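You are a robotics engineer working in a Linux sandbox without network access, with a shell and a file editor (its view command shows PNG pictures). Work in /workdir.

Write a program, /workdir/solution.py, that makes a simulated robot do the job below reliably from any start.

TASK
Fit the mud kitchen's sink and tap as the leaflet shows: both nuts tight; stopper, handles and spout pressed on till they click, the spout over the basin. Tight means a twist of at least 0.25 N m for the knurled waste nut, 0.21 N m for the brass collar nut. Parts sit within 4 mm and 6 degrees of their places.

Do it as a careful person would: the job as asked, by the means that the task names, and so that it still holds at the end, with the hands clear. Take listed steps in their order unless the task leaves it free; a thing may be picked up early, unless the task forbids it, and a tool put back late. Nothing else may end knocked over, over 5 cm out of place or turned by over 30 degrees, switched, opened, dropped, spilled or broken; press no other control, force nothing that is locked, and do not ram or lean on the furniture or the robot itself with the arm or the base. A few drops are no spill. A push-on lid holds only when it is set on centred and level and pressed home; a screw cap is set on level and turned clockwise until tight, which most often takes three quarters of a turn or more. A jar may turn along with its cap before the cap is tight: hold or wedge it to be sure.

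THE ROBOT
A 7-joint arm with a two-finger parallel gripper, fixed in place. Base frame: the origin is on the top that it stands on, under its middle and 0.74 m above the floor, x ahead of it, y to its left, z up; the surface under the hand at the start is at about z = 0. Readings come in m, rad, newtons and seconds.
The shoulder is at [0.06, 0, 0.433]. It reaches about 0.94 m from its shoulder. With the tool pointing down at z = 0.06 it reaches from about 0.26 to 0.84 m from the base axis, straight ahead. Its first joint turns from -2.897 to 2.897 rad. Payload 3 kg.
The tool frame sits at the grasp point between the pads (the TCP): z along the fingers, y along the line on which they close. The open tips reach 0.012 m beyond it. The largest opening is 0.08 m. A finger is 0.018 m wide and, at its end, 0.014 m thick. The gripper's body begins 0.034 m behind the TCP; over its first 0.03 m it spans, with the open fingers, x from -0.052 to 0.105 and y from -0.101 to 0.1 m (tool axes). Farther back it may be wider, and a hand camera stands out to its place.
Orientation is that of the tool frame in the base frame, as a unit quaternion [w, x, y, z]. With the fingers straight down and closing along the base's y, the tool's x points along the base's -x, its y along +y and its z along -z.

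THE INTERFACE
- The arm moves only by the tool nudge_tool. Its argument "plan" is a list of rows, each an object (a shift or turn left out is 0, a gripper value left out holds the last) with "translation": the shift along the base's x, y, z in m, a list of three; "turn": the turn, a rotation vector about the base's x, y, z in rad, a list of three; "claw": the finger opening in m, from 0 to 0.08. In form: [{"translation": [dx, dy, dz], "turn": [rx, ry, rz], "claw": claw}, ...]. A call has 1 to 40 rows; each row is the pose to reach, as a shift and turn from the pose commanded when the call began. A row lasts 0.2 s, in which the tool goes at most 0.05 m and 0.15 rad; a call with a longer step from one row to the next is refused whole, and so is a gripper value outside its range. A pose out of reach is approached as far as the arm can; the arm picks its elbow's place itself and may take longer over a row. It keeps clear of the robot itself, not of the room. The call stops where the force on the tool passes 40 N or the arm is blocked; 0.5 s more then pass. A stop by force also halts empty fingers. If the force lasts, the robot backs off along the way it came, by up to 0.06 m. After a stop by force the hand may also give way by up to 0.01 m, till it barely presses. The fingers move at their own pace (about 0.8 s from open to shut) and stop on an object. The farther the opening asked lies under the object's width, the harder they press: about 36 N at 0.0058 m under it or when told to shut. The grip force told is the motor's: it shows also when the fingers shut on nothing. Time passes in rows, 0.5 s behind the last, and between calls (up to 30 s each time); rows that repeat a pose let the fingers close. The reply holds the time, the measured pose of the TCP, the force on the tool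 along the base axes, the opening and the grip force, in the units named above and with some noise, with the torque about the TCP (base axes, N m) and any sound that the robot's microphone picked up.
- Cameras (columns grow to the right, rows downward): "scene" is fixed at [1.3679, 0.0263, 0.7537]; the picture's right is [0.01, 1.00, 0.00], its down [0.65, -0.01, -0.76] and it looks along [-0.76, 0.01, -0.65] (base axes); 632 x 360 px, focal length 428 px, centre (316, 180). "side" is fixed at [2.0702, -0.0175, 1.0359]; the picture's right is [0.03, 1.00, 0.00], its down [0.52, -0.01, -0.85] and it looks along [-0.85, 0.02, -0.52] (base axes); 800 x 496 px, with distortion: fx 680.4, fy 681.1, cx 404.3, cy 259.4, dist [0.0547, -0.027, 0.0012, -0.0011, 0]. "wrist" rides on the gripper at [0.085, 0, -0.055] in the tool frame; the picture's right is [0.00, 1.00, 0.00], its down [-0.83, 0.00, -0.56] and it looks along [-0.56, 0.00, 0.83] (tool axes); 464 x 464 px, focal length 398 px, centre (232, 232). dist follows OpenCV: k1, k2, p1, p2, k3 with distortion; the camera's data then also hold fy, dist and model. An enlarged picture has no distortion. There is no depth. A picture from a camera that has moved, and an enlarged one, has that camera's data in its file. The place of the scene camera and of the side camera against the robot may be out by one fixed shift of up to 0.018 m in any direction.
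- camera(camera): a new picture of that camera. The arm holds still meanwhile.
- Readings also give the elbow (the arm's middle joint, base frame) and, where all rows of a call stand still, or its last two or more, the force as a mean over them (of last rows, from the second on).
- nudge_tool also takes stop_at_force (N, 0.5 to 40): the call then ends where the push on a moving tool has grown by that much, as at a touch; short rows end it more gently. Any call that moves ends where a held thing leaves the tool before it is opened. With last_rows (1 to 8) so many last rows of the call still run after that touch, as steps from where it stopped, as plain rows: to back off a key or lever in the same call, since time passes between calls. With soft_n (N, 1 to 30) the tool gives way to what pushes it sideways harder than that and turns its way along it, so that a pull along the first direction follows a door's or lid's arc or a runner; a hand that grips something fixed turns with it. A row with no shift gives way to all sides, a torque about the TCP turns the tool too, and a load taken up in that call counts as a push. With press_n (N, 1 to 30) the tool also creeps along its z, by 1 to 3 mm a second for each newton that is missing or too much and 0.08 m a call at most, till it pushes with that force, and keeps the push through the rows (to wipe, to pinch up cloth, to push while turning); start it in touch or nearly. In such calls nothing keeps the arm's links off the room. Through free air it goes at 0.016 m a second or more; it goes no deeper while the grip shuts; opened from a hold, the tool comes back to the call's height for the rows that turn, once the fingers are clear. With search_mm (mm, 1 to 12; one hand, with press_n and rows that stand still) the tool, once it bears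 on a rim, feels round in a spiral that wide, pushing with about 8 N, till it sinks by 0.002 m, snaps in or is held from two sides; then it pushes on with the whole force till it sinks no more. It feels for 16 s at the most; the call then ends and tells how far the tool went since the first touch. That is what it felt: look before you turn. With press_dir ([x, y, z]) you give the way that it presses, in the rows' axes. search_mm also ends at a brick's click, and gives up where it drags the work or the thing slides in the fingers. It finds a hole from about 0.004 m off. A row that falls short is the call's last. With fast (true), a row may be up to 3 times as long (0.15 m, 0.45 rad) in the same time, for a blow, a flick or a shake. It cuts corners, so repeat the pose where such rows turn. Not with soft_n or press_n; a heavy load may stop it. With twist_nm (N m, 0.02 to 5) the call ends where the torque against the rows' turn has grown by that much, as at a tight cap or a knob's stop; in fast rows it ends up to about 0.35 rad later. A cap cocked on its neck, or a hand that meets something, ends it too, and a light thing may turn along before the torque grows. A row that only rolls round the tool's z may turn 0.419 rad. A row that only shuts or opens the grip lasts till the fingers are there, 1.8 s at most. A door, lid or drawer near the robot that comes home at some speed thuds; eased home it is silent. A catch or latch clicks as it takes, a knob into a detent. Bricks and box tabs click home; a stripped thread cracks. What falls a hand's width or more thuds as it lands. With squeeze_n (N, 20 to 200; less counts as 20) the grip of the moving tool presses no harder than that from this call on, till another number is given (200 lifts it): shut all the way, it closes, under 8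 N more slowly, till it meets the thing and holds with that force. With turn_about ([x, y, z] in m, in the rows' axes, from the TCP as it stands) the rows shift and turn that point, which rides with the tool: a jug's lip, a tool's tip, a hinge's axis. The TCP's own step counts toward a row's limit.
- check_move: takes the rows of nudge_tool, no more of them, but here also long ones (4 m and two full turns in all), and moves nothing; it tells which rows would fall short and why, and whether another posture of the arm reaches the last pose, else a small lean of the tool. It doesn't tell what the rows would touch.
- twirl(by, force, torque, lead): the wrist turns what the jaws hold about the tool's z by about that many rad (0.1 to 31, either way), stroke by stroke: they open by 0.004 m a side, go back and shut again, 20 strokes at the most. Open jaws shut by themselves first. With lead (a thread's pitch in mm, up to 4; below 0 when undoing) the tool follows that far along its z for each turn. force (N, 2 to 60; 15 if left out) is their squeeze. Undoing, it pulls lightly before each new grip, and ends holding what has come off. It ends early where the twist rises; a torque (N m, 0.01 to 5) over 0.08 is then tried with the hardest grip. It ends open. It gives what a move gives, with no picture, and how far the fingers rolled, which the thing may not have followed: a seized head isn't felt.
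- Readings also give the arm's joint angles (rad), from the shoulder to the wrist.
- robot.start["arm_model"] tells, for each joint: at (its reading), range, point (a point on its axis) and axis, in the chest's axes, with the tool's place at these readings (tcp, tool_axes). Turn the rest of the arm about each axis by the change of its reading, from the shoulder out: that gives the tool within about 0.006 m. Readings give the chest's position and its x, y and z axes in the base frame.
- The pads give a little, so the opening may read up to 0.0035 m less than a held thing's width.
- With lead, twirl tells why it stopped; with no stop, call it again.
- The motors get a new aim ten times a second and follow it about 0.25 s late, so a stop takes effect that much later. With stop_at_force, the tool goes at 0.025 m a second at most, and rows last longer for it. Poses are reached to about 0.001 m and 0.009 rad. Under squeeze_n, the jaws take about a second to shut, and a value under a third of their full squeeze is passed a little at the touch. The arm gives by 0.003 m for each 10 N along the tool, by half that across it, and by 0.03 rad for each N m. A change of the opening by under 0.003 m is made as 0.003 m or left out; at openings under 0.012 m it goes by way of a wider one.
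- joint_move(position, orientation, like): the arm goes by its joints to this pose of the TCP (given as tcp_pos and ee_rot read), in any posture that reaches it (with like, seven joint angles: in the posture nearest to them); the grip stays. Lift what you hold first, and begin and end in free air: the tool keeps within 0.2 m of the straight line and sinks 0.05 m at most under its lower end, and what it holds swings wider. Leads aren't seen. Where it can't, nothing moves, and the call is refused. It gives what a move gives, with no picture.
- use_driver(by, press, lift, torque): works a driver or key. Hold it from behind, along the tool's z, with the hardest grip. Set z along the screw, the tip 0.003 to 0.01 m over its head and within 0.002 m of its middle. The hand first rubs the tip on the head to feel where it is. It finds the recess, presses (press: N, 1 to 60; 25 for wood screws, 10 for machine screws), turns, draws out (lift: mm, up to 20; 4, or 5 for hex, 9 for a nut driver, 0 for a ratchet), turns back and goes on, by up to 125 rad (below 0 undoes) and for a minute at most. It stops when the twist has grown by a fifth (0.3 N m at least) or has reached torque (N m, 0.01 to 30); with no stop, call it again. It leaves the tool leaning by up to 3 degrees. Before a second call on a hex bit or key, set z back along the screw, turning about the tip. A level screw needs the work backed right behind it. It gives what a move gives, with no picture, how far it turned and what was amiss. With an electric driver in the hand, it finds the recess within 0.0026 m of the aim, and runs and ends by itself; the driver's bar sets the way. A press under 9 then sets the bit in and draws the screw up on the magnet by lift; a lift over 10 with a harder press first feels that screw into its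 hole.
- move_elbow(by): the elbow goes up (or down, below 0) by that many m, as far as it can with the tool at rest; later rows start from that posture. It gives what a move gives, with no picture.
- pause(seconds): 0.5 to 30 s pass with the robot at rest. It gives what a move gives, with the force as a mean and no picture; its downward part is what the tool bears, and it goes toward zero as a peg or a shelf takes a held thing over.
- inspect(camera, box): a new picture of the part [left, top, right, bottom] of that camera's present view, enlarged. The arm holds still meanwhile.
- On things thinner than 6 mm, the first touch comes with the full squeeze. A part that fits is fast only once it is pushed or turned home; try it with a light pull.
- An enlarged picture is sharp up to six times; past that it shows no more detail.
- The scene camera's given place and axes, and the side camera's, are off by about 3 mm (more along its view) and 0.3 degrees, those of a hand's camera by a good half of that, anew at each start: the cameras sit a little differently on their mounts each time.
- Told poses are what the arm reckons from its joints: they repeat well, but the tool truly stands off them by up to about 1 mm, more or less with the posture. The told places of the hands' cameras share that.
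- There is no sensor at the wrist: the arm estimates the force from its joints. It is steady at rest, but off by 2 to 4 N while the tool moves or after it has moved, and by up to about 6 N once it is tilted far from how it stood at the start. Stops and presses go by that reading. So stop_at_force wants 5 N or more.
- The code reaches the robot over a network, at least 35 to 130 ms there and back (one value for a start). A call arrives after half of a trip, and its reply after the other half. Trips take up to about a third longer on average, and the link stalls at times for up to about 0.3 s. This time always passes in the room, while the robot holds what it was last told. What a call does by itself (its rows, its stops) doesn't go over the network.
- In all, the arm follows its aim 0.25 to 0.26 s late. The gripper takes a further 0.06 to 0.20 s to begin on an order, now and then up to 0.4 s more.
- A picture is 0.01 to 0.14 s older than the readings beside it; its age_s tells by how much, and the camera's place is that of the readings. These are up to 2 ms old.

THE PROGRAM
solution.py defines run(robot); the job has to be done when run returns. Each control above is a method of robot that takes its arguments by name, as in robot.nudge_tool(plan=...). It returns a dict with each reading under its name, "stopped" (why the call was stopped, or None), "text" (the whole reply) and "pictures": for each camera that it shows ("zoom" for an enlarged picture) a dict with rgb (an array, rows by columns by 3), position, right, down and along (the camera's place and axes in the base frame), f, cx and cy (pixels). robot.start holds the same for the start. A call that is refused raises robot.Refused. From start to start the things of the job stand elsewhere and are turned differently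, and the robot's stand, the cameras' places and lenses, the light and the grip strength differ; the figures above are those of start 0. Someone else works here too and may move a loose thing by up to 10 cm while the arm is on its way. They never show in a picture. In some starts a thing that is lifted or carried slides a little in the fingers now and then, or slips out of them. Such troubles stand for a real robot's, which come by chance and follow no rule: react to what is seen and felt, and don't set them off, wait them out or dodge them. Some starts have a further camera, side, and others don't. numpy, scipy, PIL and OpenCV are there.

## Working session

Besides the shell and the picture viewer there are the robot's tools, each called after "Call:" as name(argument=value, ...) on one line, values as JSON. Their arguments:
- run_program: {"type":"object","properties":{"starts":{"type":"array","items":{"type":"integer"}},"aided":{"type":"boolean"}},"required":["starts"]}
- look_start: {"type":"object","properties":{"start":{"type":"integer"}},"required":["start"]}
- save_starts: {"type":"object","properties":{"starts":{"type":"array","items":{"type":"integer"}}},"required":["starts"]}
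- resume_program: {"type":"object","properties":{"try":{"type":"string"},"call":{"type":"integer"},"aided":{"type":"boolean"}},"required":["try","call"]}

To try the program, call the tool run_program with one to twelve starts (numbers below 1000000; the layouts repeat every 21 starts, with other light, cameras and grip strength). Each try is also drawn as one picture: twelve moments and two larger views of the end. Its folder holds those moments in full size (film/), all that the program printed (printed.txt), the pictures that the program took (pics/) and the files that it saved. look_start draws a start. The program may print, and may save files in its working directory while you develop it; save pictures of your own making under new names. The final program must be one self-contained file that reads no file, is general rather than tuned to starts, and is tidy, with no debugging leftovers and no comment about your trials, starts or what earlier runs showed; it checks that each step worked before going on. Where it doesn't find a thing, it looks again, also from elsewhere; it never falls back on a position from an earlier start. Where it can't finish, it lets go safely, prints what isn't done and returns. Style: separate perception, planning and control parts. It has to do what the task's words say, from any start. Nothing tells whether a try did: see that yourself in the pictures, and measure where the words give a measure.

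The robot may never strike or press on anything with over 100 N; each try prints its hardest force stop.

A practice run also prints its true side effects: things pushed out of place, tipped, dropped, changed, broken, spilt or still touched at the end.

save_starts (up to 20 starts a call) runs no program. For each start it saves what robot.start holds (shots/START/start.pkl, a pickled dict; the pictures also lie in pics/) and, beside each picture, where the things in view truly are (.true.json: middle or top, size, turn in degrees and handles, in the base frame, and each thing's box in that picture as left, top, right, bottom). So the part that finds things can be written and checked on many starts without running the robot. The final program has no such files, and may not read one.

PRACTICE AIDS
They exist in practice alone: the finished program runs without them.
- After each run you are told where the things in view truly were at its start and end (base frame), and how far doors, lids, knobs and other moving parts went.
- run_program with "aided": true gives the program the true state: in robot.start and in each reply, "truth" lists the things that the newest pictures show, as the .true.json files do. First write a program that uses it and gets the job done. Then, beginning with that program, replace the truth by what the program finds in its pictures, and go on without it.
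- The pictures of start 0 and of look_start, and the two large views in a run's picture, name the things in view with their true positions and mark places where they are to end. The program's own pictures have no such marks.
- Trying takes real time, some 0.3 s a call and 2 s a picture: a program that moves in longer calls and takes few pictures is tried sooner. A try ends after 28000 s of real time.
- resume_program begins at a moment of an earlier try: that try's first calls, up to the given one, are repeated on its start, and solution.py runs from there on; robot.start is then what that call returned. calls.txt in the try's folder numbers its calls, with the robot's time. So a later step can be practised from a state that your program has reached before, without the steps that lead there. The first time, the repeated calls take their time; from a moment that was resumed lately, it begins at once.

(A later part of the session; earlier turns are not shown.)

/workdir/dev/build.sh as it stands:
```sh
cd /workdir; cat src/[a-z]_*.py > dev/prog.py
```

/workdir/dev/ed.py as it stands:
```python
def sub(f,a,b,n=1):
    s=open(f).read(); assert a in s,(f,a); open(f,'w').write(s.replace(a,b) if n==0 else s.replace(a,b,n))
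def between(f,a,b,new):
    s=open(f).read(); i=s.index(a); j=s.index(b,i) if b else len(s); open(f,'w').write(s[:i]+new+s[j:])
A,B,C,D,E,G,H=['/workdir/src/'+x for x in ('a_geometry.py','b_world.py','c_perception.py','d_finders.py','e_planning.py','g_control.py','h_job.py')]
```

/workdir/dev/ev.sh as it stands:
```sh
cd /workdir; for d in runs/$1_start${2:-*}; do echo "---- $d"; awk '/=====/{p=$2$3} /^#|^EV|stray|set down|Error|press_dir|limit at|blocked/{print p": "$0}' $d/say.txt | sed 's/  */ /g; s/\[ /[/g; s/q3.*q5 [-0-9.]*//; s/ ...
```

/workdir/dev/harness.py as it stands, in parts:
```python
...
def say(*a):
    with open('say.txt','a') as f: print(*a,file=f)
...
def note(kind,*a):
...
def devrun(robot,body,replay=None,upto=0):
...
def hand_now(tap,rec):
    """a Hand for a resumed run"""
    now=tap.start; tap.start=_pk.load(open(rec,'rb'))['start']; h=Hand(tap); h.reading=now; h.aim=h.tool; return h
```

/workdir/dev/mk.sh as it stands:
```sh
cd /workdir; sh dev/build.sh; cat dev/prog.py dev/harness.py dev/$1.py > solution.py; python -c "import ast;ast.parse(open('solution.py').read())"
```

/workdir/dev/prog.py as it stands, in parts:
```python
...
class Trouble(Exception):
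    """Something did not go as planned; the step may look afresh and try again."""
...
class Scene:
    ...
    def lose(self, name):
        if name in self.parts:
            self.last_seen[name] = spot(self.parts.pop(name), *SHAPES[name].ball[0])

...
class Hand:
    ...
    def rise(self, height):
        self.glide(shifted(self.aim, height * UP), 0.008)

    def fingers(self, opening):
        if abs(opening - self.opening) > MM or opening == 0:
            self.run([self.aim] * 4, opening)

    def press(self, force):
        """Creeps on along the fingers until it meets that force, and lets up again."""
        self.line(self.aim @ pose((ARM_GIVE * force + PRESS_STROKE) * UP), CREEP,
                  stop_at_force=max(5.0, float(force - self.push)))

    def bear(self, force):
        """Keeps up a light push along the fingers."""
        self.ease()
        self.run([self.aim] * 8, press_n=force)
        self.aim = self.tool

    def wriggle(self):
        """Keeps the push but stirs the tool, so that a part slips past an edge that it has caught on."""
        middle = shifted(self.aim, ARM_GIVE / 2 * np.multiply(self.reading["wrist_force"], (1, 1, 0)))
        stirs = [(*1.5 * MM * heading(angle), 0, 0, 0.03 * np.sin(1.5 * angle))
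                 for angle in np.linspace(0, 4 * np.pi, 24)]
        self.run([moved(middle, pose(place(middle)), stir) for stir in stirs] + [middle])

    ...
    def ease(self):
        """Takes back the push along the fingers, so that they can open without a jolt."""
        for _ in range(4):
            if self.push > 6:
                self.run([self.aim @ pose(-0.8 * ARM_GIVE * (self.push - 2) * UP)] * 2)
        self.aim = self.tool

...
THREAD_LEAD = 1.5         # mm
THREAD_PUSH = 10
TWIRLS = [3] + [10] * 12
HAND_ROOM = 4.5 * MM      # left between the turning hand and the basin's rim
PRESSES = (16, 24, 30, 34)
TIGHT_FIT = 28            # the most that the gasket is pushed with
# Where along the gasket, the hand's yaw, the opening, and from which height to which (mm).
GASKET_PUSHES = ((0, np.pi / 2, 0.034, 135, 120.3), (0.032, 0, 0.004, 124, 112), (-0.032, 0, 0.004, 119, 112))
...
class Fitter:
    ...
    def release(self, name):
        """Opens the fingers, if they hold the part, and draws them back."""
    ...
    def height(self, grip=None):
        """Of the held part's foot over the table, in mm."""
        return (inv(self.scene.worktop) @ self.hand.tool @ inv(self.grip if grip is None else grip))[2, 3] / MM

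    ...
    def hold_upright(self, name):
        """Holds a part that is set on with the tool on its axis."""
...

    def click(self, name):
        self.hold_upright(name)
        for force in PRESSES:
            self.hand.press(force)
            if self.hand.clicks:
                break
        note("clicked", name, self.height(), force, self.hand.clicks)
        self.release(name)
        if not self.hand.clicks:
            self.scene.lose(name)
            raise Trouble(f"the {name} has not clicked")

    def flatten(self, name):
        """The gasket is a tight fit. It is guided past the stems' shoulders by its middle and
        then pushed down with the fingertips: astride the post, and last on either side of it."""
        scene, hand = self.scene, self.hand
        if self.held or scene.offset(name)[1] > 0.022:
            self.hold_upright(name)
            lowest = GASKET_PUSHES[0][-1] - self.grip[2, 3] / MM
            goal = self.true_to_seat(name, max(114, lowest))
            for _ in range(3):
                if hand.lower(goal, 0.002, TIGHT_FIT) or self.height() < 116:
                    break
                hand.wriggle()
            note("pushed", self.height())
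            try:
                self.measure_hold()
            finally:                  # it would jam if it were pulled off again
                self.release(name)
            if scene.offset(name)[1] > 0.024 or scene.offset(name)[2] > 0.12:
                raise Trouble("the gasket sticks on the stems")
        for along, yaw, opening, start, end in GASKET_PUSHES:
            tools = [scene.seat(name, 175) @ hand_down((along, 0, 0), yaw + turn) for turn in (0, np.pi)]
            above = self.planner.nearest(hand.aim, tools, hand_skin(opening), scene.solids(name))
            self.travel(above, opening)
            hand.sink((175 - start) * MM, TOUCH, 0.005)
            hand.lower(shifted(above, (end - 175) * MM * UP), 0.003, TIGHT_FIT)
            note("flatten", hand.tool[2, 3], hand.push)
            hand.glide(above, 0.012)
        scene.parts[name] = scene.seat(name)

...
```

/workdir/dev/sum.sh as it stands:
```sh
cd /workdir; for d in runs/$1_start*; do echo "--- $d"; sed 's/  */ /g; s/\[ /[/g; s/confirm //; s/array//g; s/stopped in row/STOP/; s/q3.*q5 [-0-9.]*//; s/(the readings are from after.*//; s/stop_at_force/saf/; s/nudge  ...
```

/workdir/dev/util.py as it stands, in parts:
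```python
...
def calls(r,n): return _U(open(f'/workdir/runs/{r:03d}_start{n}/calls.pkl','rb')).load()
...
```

Call:
resume_program(try="060_start26", call=292, aided=true)

```text
start 26: the program ran to its end; ended at 859 s after 49 calls; force stops 0; side effects: none; picture: runs/063_start26/film.png
truly, at the start (base frame, m): small steel basin middle [0.809, -0.123, 0.031], turned 140.0 degrees; red waste seal middle [0.63, -0.234, 0.018], turned 142.0 degrees; black tap gasket middle [0.276, 0.191, 0.023], turned 137.0 degrees; chrome tap bridge middle [0.348, 0.246, 0.01], turned 128.0 degrees; knurled waste nut middle [0.611, -0.369, 0.009], turned 125.0 degrees; black sink stopper middle [0.834, -0.338, 0.015], turned 131.0 degrees; brass collar nut middle [0.51, 0.267, 0.007], turned 162.0 degrees; red tap handle middle [0.419, 0.359, 0.013], turned 107.0 degrees; blue tap handle middle [0.321, 0.379, 0.013], turned 179.0 degrees; swan neck spout middle [0.2, 0.195, 0.069], turned 47.0 degrees; tap parts board middle [0.247, 0.189, 0.015], turned 137.0 degrees
truly, at the end (base frame, m): small steel basin middle [0.553, 0.06, 0.067], turned -156.0 degrees; red waste seal middle [0.554, 0.06, 0.041], turned 146.0 degrees; black tap gasket middle [0.459, -0.037, 0.097], turned 135.0 degrees; chrome tap bridge middle [0.458, -0.037, 0.109], turned 135.0 degrees; knurled waste nut middle [0.554, 0.06, 0.052], turned 176.0 degrees; black sink stopper middle [0.554, 0.06, 0.069], turned 61.0 degrees; brass collar nut middle [0.458, -0.037, 0.126], turned -48.0 degrees; red tap handle middle [0.419, 0.359, 0.013], turned 107.0 degrees; blue tap handle middle [0.321, 0.379, 0.013], turned 179.0 degrees; swan neck spout middle [0.2, 0.195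, 0.069], turned 47.0 degrees; leaflet middle [0.305, -0.238, 0.133], turned 144.0 degrees; ribbed seal rest middle [0.634, -0.223, 0.008], turned 147.0 degrees; tap parts board middle [0.247, 0.189, 0.015], turned 137.0 degrees
```

```bash
cd /workdir; sed -n '/set on/,$p' runs/063_start26/say.txt | sed 's/  */ /g; s/\[ /[/g; s/q3.*q5 [-0-9.]*//' | cut -c1-220; echo; sed -n "/===== spout/,\$p" runs/060_start25/say.txt | sed 's/  */ /g; s/\[ /[/g; s/q3.*q5 [-0-9.]*//; s/stopped in row/STOP/; s/the force on the tool changed.*//' | cut -c1-170 | head -120
```

```text
* 55 set on collar nut 128.2386 [-0.327 0.121 0.239]
 56 nudge 4 t639 [457.8 -37.4 144.7] F [0.9, 0.8, 1.7] w 0.0502 
 57 nudge 11 {'stop_at_force': 15} t642 [480.1 -54.3 185.9] F [-0.5, 0.5, -0.3] w 0.0502 
 58 nudge 11 t646 [459.8 -41. 198.6] F [0.7, 0.1, -0.2] w 0.0502 
 59 nudge 1 t646 [457.7 -36.7 202.9] F [0.5, 0.9, -0.7] w 0.0502 
* 61 confirm collar nut sup 0.88 col 0.93 [457.9 -36.5 127.6] d [0. 0. -0.7] r [-0.008 0.005 0. ]
 62 nudge 3 t649 [458.3 -36.7 181.8] F [-0.3, 0.1, 1.1] w 0.0502 
 63 nudge 9 {'stop_at_force': 10} t652 [457.9 -36.8 142. ] F [-0.5, 0.6, 0.8] w 0.0502 
* 65 confirm collar nut sup 0.91 col 0.92 [457.9 -36.3 127.9] d [-0.2 -0.1 0.3] r [0.003 -0.001 -0. ]
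 66 nudge 4 t655 [457.9 -36.5 141.8] F [0.7, 1.8, 0.6] w 0.0312 
 67 nudge 1 {'stop_at_force': 15} t656 [457.9 -36.5 141.8] F [1.4, 3.6, 0.8] w 0.0312 
 68 nudge 13 {'stop_at_force': 9.206692827097964} t657 [457.9 -36.5 141.7] F [-0.5, 0.4, 2.0] w 0.0312  stopped in row 6: the force on the tool changed by as much as was asked; the commanded pose now lies on the row's li
 69 nudge 1 t658 [457.8 -36.7 143.2] F [0.1, 3.9, -0.9] w 0.0312 
 70 twirl 0 {'by': 3, 'force': 15, 'torque': 0.3, 'lead': 1.5} t675 [457.8 -36.4 142. ] F [-1.6, 0.4, 0.0] w 0.0488  fingers rolled: 3.002 strokes: 3
 71 twirl 0 {'by': 10, 'force': 15, 'torque': 0.3, 'lead': 1.5} t716 [458.2 -36. 139.7] F [-0.5, -1.3, 0.5] w 0.0473  fingers rolled: 10.001 strokes: 4
 72 twirl 0 {'by': 10, 'force': 15, 'torque': 0.3, 'lead': 1.5} t768 [457.8 -36.7 136.2] F [0.5, 1.2, 0.1] w 0.0452  fingers rolled: 10.001 strokes: 5
 73 twirl 0 {'by': 10, 'force': 15, 'torque': 0.3, 'lead': 1.5} t810 [457.4 -36.6 134.3] F [-0.7, 1.2, -1.6] w 0.0452  fingers rolled: 10.001 strokes: 5
 74 twirl 0 {'by': 10, 'force': 15, 'torque': 0.3, 'lead': 1.5} t850 [457.4 -36.7 132.9] F [-0.1, 0.4, 0.7] w 0.0454  fingers rolled: 6.772 strokes: 5 stopped: the twist at the wrist rose to the torque asked for
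* 74 screwed collar nut 118.9909 the twist at the wrist rose to the torque asked for
 75 nudge 4 t851 [457.5 -36.7 132.9] F [-0.2, 0.4, 0.7] w 0.0505 
 76 nudge 10 {'stop_at_force': 15} t854 [457.2 -37.6 182.9] F [0.3, 0.6, -2.9] w 0.0505 
 77 nudge 5 t856 [456. -46.6 200.3] F [-0.3, -0.5, -1.6] w 0.0505 
 78 nudge 7 t858 [448.3 -63.9 238.8] F [0.9, 1.1, -1.3] w 0.08 
* 80 confirm collar nut sup 0.94 col 0.91 [457.7 -36.5 118. ] d [0.2 0.1 -5.5] r [-0.009 0.012 -0. ]
* 80 inspect collar nut [0. -0.001 0.015]
real time 259

===== spout
 398 nudge 4 t939 [315.8 -321.7 243.4] F [0.5, -0.8, -0.4] w 0.0499 
 399 nudge 12 t942 [292.8 -22.6 158.2] F [0.3, -0.4, 0.3] w 0.0499 
* 401 confirm spout sup 0.79 col 1.00 [251.7 33. 10.4] d [-0.2 -0.5 -0. ] r [-0. 0. 0.002]
 402 nudge 3 t945 [278.1 -20.8 144.6] F [1.1, -0.9, 0.0] w 0.0499 
 403 nudge 8 {'stop_at_force': 10} t947 [249.4 -18.6 116.1] F [0.4, -0.1, 0.3] w 0.0499 
* 405 confirm spout sup 0.80 col 1.00 [251.4 33.1 10.4] d [-0.1 -0.3 -0. ] r [-0. 0. 0.001]
 406 nudge 4 t950 [249.5 -18.6 116.3] F [0.5, 0.3, 0.6] w 0.0146 
 407 nudge 6 t952 [249. -18.6 156.1] F [1.3, -0.4, -0.7] w 0.0146 
* 409 confirm spout sup 0.76 col 1.00 [251.1 33.3 50.6] d [-0. 0.1 0.2] r [0.002 0. -0.001]
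 410 nudge 16 t958 [356.4 -336.6 298.2] F [0.3, 0.4, -0.9] w 0.0146 
 411 nudge 10 t961 [345.6 -399.7 272.7] F [-0.9, -2.1, 1.0] w 0.0146 
* 413 confirm spout sup 0.79 col 0.99 [297.4 -401.5 165.7] d [-0.1 -0.4 0.1] r [-0.003 -0. 0.002]
 414 nudge 1 {'stop_at_force': 7} t963 [345.4 -399.2 269.4] F [-2.8, -1.1, 0.9] w 0.0146 
 415 nudge 1 {'stop_at_force': 7} t964 [345.2 -399.5 266.4] F [0.5, -1.6, -0.1] w 0.0146 
 416 nudge 1 {'stop_at_force': 7} t964 [346.4 -399. 262.7] F [-0.5, -1.1, -0.1] w 0.0146 
 417 nudge 1 {'stop_at_force': 7} t965 [345.3 -399.5 260. ] F [-0.1, -2.2, 1.4] w 0.0146 
 418 nudge 6 {'stop_at_force': 7} t967 [346. -399.7 241.3] F [0.0, -1.6, 3.7] w 0.0146  STOP 6: 
* 418 set on spout 134.4606 [0.047 -0.22 -1.539]
 419 nudge 4 t969 [346. -399.1 252. ] F [-0.8, -1.4, 1.8] w 0.0446 
 420 nudge 11 {'stop_at_force': 15} t972 [345.6 -363.6 286.9] F [-1.4, -0.7, 1.1] w 0.0446 
 421 nudge 1 t973 [344.6 -365. 286.8] F [-1.5, -1.4, 1.8] w 0.0497 
 422 nudge 18 t977 [299.5 -400.8 277.1] F [-1.2, 0.0, -0.4] w 0.0497 
* 424 confirm spout sup 0.76 col 1.00 [296.3 -400.5 139.2] d [-0.7 0.1 4.8] r [0.015 0.02 -0.169]
 425 nudge 3 t980 [300.5 -403.1 281.8] F [-1.2, -2.0, 1.2] w 0.0497 
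* 427 confirm spout sup 0.74 col 1.00 [296. -400.3 139.2] d [-0.3 0.2 -0. ] r [-0. 0. 0.]
 428 nudge 3 t982 [300.6 -402.9 262.4] F [-0.4, -0.5, 1.0] w 0.0497 
 429 nudge 8 {'stop_at_force': 10} t985 [299.8 -401.9 222.4] F [-0.9, -3.2, 0.5] w 0.0497 
* 431 confirm spout sup 0.81 col 0.96 [295.7 -400.3 139.2] d [-0.3 -0.1 -0. ] r [0. -0. -0.]
 432 nudge 4 t988 [299.8 -401.9 222.3] F [-2.8, -2.2, 2.6] w 0.015 
 433 nudge 3 {'stop_at_force': 15} t989 [298.4 -400.4 222.2] F [-2.5, -1.5, 0.1] w 0.015 
 434 nudge 16 {'stop_at_force': 15.891992544134206} t992 [298.6 -400.6 222.4] F [-0.6, -0.1, 2.6] w 0.015  STOP 10: 
 435 nudge 19 {'stop_at_force': 21.397425215448706} t995 [298.7 -400.8 222.5] F [-1.6, -0.5, 1.1] w 0.015  STOP 12: 
 436 nudge 22 {'stop_at_force': 28.895802212593363} t998 [298.5 -400.8 222.2] F [0.0, -0.6, -0.6] w 0.015  STOP 16: 
 437 nudge 24 {'stop_at_force': 34.59638929748897} t1003 [298.8 -400.8 222.1] F [-1.3, 0.5, 3.1] w 0.0151  STOP 19: 
* 437 clicked spout 138.9991 34 0
 438 nudge 4 t1005 [299. -400.4 221.7] F [-0.9, -2.6, 0.1] w 0.0451 
 439 nudge 11 {'stop_at_force': 15} t1008 [298.8 -399.9 271.6] F [-1.6, 0.0, 1.5] w 0.0451 
# the spout has not clicked; trying again
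 440 nudge 8 {'stop_at_force': 28} t1010 [299.3 -400.6 312.1] F [-1.1, -0.8, 0.1] w 0.0451 
 441 nudge 1 t1011 [298.7 -401.7 297.1] F [-0.5, -1.1, 0.1] w 0.0501 
 442 nudge 1 t1012 [298.3 -400.7 281.2] F [-1.3, 0.1, -0.4] w 0.0501 
* 444 confirm spout sup 0.77 col 1.00 [296.3 -400.5 138.7] d [-0.1 -0.2 -0.2] r [-0.004 0.01 -0.021]
 445 nudge 3 t1015 [299.4 -401. 261.2] F [-0.9, -0.9, -0.6] w 0.0501 
 446 nudge 8 {'stop_at_force': 10} t1017 [299. -400.5 221.4] F [0.7, -1.6, 1.9] w 0.0501 
* 448 confirm spout sup 0.83 col 0.98 [296.2 -400.8 138.6] d [-0.1 -0.3 -0.1] r [-0.002 -0.002 0. ]
 449 nudge 4 t1020 [299. -400.5 221.6] F [0.7, -1.5, 1.8] w 0.0151 
 450 nudge 1 {'stop_at_force': 15} t1021 [298.5 -400.3 221.5] F [-1.5, 0.1, 1.0] w 0.0151 
 451 nudge 16 {'stop_at_force': 15.008830632217988} t1024 [298.8 -401. 221.4] F [0.3, -0.7, 4.2] w 0.0151  STOP 11: 
 452 nudge 19 {'stop_at_force': 19.79801442184136} t1027 [298.6 -401.2 221.2] F [-1.3, -1.2, 3.9] w 0.0151  STOP 13: 
 453 nudge 22 {'stop_at_force': 26.09781623057277} t1031 [298.7 -401.2 221.1] F [-1.5, -0.2, 3.7] w 0.0151  STOP 16: 
 454 nudge 24 {'stop_at_force': 30.302217768951234} t1035 [298.7 -401.4 221. ] F [-1.6, 2.4, 4.8] w 0.0151  STOP 19: 
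* 454 clicked spout 138.1043 34 0
 455 nudge 4 t1038 [299. -402.1 220.1] F [-1.3, -1.9, 1.1] w 0.0451 
 456 nudge 11 {'stop_at_force': 15} t1040 [299.1 -402.3 269.9] F [-0.3, -0.4, 1.4] w 0.0451 
# the spout has not clicked; trying again
 457 nudge 8 {'stop_at_force': 28} t1042 [299.1 -402.1 310.3] F [-1.0, -0.6, 1.6] w 0.0451 
 458 nudge 1 t1044 [298.2 -402.6 295.8] F [0.0, -0.2, 0.8] w 0.0501 
 459 nudge 1 t1044 [297.8 -402.2 280.8] F [-1.8, -1.6, 1.5] w 0.0501 
* 461 confirm spout sup 0.81 col 1.00 [296.2 -400.5 138.5] d [-0.6 1. 0.5] r [0.005 0.02 -0.032]
 462 nudge 2 t1047 [300. -401.6 261.8] F [0.9, 0.5, 2.4] w 0.0501 
 463 nudge 8 {'stop_at_force': 10} t1049 [299.4 -401.4 221.3] F [0.9, 0.7, -0.1] w 0.0501 
* 465 confirm spout sup 0.81 col 0.97 [296. -400.7 138.1] d [-0.1 -0.2 -0.4] r [-0.003 -0.001 -0. ]
 466 nudge 4 t1052 [299.4 -401.4 221.4] F [1.0, 0.5, -0.1] w 0.0151 
 467 nudge 1 {'stop_at_force': 15} t1053 [298.5 -400.9 221.3] F [-0.4, -0.5, 1.3] w 0.0151 
 468 nudge 16 {'stop_at_force': 14.700604591535718} t1056 [299. -401.3 221.3] F [-1.3, -0.3, 1.7] w 0.0151  STOP 11: 
 469 nudge 19 {'stop_at_force': 22.30199717803104} t1060 [298.9 -401.3 221.3] F [0.8, 0.0, 4.5] w 0.0151  STOP 16: 
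 470 nudge 22 {'stop_at_force': 25.49842281734901} t1064 [298.8 -401.6 221.2] F [0.7, -0.7, 3.6] w 0.0151  STOP 17: 
 471 nudge 24 {'stop_at_force': 30.40002559953921} t1067 [296.3 -400.7 219.3] F [-4.7, 1.4, 5.7] w 0.0153  heard: snap STOP 16: 
* 471 clicked spout 136.0558 34 1
 472 nudge 4 t1070 [296.2 -400.7 219.3] F [0.0, -1.4, 1.5] w 0.0452 
 473 nudge 11 {'stop_at_force': 15} t1072 [298.8 -400.5 269.1] F [-0.7, 0.0, 1.3] w 0.0452 
 474 nudge 7 t1074 [304. -381.9 297. ] F [-0.3, -0.9, 0.7] w 0.0452 
 475 nudge 12 t1077 [296.3 -316.3 382.7] F [0.1, -1.7, 0.6] w 0.08 
* 477 confirm spout sup 0.77 col 1.00 [297.1 -400.5 134.5] d [0.1 -0.2 -0.6] r [-0.014 -0.006 0.017]
* 477 inspect spout [0. 0. 0.017]
# the spout is fitted
real time 1112
```

```bash
cd /workdir; grep -l "has not clicked" runs/0[4-6]*/say.txt | while read f; do echo $f $(grep "has not clicked" $f | awk '{print $3,$4}' | sort | uniq -c | tr '\n' ' '); done; echo; grep -h "clicked spout" runs/05[5-9]*/say.txt runs/060*/say.txt | awk '{print $6,$7}' | sort | uniq -c;  grep -h "clicked stopper" runs/05[5-9]*/say.txt runs/060*/say.txt | awk '{print $6,$7}' | sort | uniq -c; grep -h "clicked .* handle" runs/05[5-9]*/say.txt runs/060*/say.txt | awk '{print $7,$8}' | sort | uniq -c
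```

```text
runs/060_start25/say.txt 2 spout has

     14 16 1
      1 16 2
     14 24 1
      2 30 1
      2 34 0
      1 34 1
     12 16 1
     16 24 1
      3 30 1
      3 34 1
     36 16 1
     24 24 1
      4 30 1
```

```bash
cd /workdir; for f in $(grep -l "clicked stopper [0-9.]* 3[04]" runs/05[5-9]*/say.txt runs/060*/say.txt); do echo "== $f"; grep -B8 "clicked stopper" $f | sed 's/  */ /g; s/\[ /[/g; s/q3.*q5 [-0-9.]*//; s/stopped in row/STOP/; s/the force on the tool changed.*//' | cut -c1-170; done
```

```text
== runs/055_start13/say.txt
 153 nudge 2 t360 [448.2 433.6 120.5] F [0.8, -0.5, 0.6] w 0.0476 
 154 nudge 9 {'stop_at_force': 10} t362 [449.2 433. 80.1] F [0.3, 1.1, 1.1] w 0.0476 
* 156 confirm stopper sup 0.71 col 0.93 [449.7 432.6 55.1] d [-0. 0.2 1.3] r [-0.02 -0.005 0. ]
 157 nudge 4 t365 [449.2 433. 80. ] F [0.5, 1.1, 0.8] w 0.015 
 158 nudge 1 {'stop_at_force': 15} t366 [449.1 433.1 80.3] F [-0.6, -1.0, 0.5] w 0.015 
 159 nudge 16 {'stop_at_force': np.float64(15.483387898945354)} t369 [449.2 433.1 79.9] F [-0.5, -0.3, 0.9] w 0.015  STOP 10: 
 160 nudge 19 {'stop_at_force': np.float64(23.088626656910957)} t372 [449.4 433.2 79.7] F [-1.2, -0.7, 1.9] w 0.015  STOP 13: 
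 161 nudge 22 {'stop_at_force': np.float64(28.072704697254355)} t376 [449.3 432.8 78.1] F [0.2, 0.0, 0.3] w 0.015  heard: snap STOP 17: 
* 161 clicked stopper 53.2254 30 1
== runs/055_start16/say.txt
 178 nudge 1 {'stop_at_force': 7} t387 [433.1 -351.5 90.1] F [0.4, -1.1, -0.7] w 0.0145 
 179 nudge 1 {'stop_at_force': 7} t387 [433.7 -350.7 89.1] F [0.8, -1.4, -0.6] w 0.0145 
 180 nudge 5 {'stop_at_force': 7} t389 [433.7 -351.3 82.4] F [0.1, 0.6, 0.8] w 0.0145  STOP 5: 
* 180 set on stopper 55.6039 [0.208 -0.433 0.104]
 181 nudge 16 {'stop_at_force': np.float64(15.200640883492255)} t392 [433.6 -351.2 82.3] F [-0.2, 0.1, 2.8] w 0.0145  STOP 10: 
 182 nudge 19 {'stop_at_force': np.float64(21.199711322741177)} t395 [433.6 -351. 82.3] F [-0.9, 1.8, 5.9] w 0.0145  STOP 13: 
 183 nudge 22 {'stop_at_force': np.float64(24.099443024369684)} t398 [433.9 -351.4 82.5] F [0.5, -0.4, -0.3] w 0.0145  STOP 14: 
 184 nudge 24 {'stop_at_force': np.float64(34.30124180793331)} t403 [434.2 -350.9 81.3] F [1.0, 0.2, -0.7] w 0.0147  heard: snap STOP 22: 
* 184 clicked stopper 54.5046 34 1
== runs/055_start7/say.txt
 182 nudge 1 {'stop_at_force': 7} t432 [554.9 59.9 96.4] F [0.4, -1.5, 0.1] w 0.0149 
 183 nudge 1 {'stop_at_force': 7} t432 [554.9 58.9 93.2] F [1.3, -0.1, -0.9] w 0.0149 
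 184 nudge 1 {'stop_at_force': 7} t433 [555.3 59.9 90.5] F [0.4, -0.2, -0.5] w 0.0149 
 185 nudge 4 {'stop_at_force': 7} t435 [554.9 59.7 82.9] F [0.8, -1.5, 1.0] w 0.0149  STOP 4: 
* 185 set on stopper 55.4461 [0.04 0.075 -0.054]
 186 nudge 16 {'stop_at_force': np.float64(15.002158104902874)} t437 [555.1 59.6 82.9] F [0.4, -1.5, 0.1] w 0.0149  STOP 9: 
 187 nudge 19 {'stop_at_force': np.float64(23.900403110855486)} t440 [555.2 59.3 82.9] F [1.8, -1.2, 0.2] w 0.0149  STOP 14: 
 188 nudge 22 {'stop_at_force': np.float64(29.806807872164846)} t445 [555.1 59.3 80.8] F [0.7, 0.2, 0.3] w 0.0149  heard: snap STOP 19: 
* 188 clicked stopper 53.3465 30 1
== runs/057_start16/say.txt
 159 nudge 1 {'stop_at_force': 7} t371 [433.3 -351.6 96.1] F [0.3, -0.2, -0.4] w 0.0147 
 160 nudge 1 {'stop_at_force': 7} t372 [433.1 -351.6 93.3] F [-0.1, -0.6, -0.1] w 0.0147 
 161 nudge 1 {'stop_at_force': 7} t373 [434. -351. 90.] F [0.5, -0.1, -0.3] w 0.0147 
 162 nudge 4 {'stop_at_force': 7} t374 [434. -351.3 84.8] F [0.1, -0.1, 0.2] w 0.0147  STOP 3: 
* 162 set on stopper 57.7869 [0.097 -0.254 2.287]
 163 nudge 16 {'stop_at_force': 15.801137916340743} t378 [433.7 -350.7 82.1] F [1.4, -0.4, 1.5] w 0.0147  STOP 14: 
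 164 nudge 19 {'stop_at_force': 22.510215639947905} t381 [433.7 -350.8 82.3] F [0.2, -0.4, -0.1] w 0.0147  STOP 14: 
 165 nudge 22 {'stop_at_force': 30.102265843499552} t385 [434.1 -350.8 81.1] F [-0.2, -0.6, 1.4] w 0.0147  heard: snap STOP 18: 
* 165 clicked stopper 54.0871 30 1
== runs/057_start7/say.txt
 177 nudge 1 {'stop_at_force': 7} t404 [555. 59.8 92.3] F [0.6, -1.1, -1.3] w 0.0149 
 178 nudge 1 {'stop_at_force': 7} t405 [554.2 59.9 89.7] F [1.1, -1.7, -0.8] w 0.0149 
 179 nudge 5 {'stop_at_force': 7} t406 [554.3 59.8 82.6] F [1.2, -1.2, 0.4] w 0.0149  STOP 4: 
* 179 set on stopper 55.8113 [0.088 0.295 0.311]
 180 nudge 16 {'stop_at_force': 15.595360538177571} t409 [554.8 59.8 82.5] F [0.3, -1.4, 2.0] w 0.0149  STOP 11: 
 181 nudge 19 {'stop_at_force': 21.996159645481125} t412 [554.4 59.9 82.4] F [-2.0, -1.8, 5.3] w 0.0149  STOP 13: 
 182 nudge 22 {'stop_at_force': 24.698470177459416} t415 [555. 59.6 82.4] F [0.2, -1.7, 1.4] w 0.0149  STOP 14: 
 183 nudge 24 {'stop_at_force': 32.59556651428434} t420 [555.2 59.3 78.4] F [3.8, -1.1, -4.0] w 0.0151  heard: snap STOP 22: 
* 183 clicked stopper 51.6111 34 1
== runs/060_start31/say.txt
 141 nudge 1 {'stop_at_force': 7} t338 [449.5 434.5 91.6] F [0.1, 0.2, -1.7] w 0.0149 
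 142 nudge 1 {'stop_at_force': 7} t338 [449.2 434.5 89.4] F [-0.5, 0.7, 0.7] w 0.0149 
 143 nudge 5 {'stop_at_force': 7} t340 [449.6 434.4 84.3] F [0.2, 0.8, 0.9] w 0.0149  STOP 4: 
* 143 set on stopper 57.6512 [0.275 0.305 2.151]
 144 nudge 16 {'stop_at_force': 15.098620510540957} t344 [449.7 434.6 82. ] F [-1.5, 0.3, 1.4] w 0.0149  STOP 14: 
 145 nudge 19 {'stop_at_force': 22.606462923099205} t347 [449.8 434.5 81.9] F [-0.4, 1.5, 5.7] w 0.0149  STOP 14: 
 146 nudge 22 {'stop_at_force': 24.30088303307878} t351 [449.9 434.5 82. ] F [-0.4, 0.6, 0.7] w 0.0149  STOP 15: 
 147 nudge 24 {'stop_at_force': 33.301399467582996} t355 [449.7 434.2 80.6] F [-0.5, 0.4, 1.7] w 0.0149  heard: snap STOP 20: 
* 147 clicked stopper 53.9496 34 1
```

```bash
cd /workdir; cat > dev/e14.py <<'EOF'
def body(tap):
    h=hand_now(tap,'/workdir/runs/060_start25/calls.pkl')
    h.bear(25); h.wriggle(); say('clicks',h.clicks)
    if not h.clicks:
        h.ease(); h.press(34); say('clicks',h.clicks)
    h.ease(); h.fingers(0.045); h.rise(0.05)
def run(robot): devrun(robot,body)
EOF
sh dev/mk.sh e14
```

```text
(no output)
```

Call:
resume_program(try="060_start25", call=437, aided=true)

```text
start 25: the program ran to its end; ended at 1018 s after 7 calls; force stops 0; side effects: none; picture: runs/064_start25/film.png
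truly, at the start (base frame, m): small steel basin middle [0.441, -0.761, 0.031], turned 91.0 degrees; red waste seal middle [0.283, -0.643, 0.018], turned 115.0 degrees; black tap gasket middle [0.294, -0.072, 0.023], turned 87.0 degrees; chrome tap bridge middle [0.42, -0.143, 0.01], turned 96.0 degrees; knurled waste nut middle [0.175, -0.677, 0.009], turned 97.0 degrees; black sink stopper middle [0.261, -0.725, 0.015], turned 89.0 degrees; brass collar nut middle [0.555, -0.215, 0.007], turned 95.0 degrees; red tap handle middle [0.505, -0.085, 0.013], turned 67.0 degrees; blue tap handle middle [0.483, -0.008, 0.013], turned 82.0 degrees; swan neck spout middle [0.249, -0.01, 0.069], turned -3.0 degrees; tap parts board middle [0.274, -0.05, 0.015], turned 87.0 degrees
truly, at the end (base frame, m): small steel basin middle [0.432, -0.4, 0.067], turned 111.0 degrees; red waste seal middle [0.434, -0.4, 0.041], turned 94.0 degrees; black tap gasket middle [0.298, -0.4, 0.097], turned 90.0 degrees; chrome tap bridge middle [0.298, -0.4, 0.109], turned 89.0 degrees; knurled waste nut middle [0.434, -0.4, 0.052], turned 98.0 degrees; black sink stopper middle [0.434, -0.4, 0.069], turned 111.0 degrees; brass collar nut middle [0.298, -0.4, 0.126], turned 8.0 degrees; red tap handle middle [0.298, -0.458, 0.135], turned 0.0 degrees; blue tap handle middle [0.298, -0.342, 0.135], turned 0.0 degrees; swan neck spout middle [0.339, -0.402, 0.193], turned 87.0 degrees; leaflet middle [0.074, -0.39, 0.133], turned 91.0 degrees; ribbed seal rest middle [0.284, -0.643, 0.008], turned 115.0 degrees; tap parts board middle [0.274, -0.05, 0.015], turned 87.0 degrees
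```

```bash
cd /workdir; cat runs/064_start25/say.txt | sed 's/  */ /g; s/\[ /[/g; s/q3.*q5 [-0-9.]*//; s/stopped in row/STOP/; s/the force on the tool changed.*//' | cut -c1-200
```

```text
 1 nudge 8 {'press_n': 25} t1005 [298.5 -401.1 221.9] F [-8.3, 5.9, 23.9] w 0.0151 
 2 nudge 25 t1011 [295.9 -400.8 219.7] F [-13.2, 3.8, 21.8] w 0.0153  heard: snap
clicks 1
 3 nudge 2 t1012 [295.9 -400.8 219.7] F [-8.2, 0.5, 8.8] w 0.0153 
 4 nudge 2 t1013 [295.9 -400.8 219.7] F [-7.7, -0.7, 6.2] w 0.0153 
 5 nudge 2 t1014 [295.9 -400.8 219.7] F [-6.7, -1.4, 3.7] w 0.0153 
 6 nudge 4 t1016 [295.8 -400.8 219.7] F [-1.0, 0.3, 1.4] w 0.0452 
 7 nudge 7 t1018 [298.3 -399.4 269.9] F [0.8, 1.1, 0.4] w 0.0452 
real time 11
```

```bash
cd /workdir/dev; cat > /tmp/ed1.py <<'EOF'
from ed import *
between(H,"    def click(self, name):","    def flatten(self, name):",'''    def click(self, name):
        hand = self.hand
        self.hold_upright(name)
        for force in PRESSES:
            if not hand.clicks:
                hand.press(force)
                note("pressed", name, self.height(), force, hand.clicks)
        if not hand.clicks:           # it may be cocked
            hand.bear(FIRM_PUSH)
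            hand.wriggle()
        self.release(name)
        if not hand.clicks:
            self.scene.lose(name)
            raise Trouble(f"the {name} has not clicked")

''')
sub(H,"THREAD_PUSH = 10\n","")
sub(H,"TIGHT_FIT = 28            # the most that the gasket is pushed with\n","FIRM_PUSH = 28            # the most that a tight fit is pushed or pulled with\n")
sub(H,"TIGHT_FIT","FIRM_PUSH",0)
sub(G,'"""Keeps up a light push along the fingers."""','"""Keeps up a push along the fingers."""')
EOF
PYTHONPATH=. python /tmp/ed1.py; cd ..; sh dev/mk.sh r1; rm -rf /tmp/src_065; cp -r src /tmp/src_065
```

```text
(no output)
```

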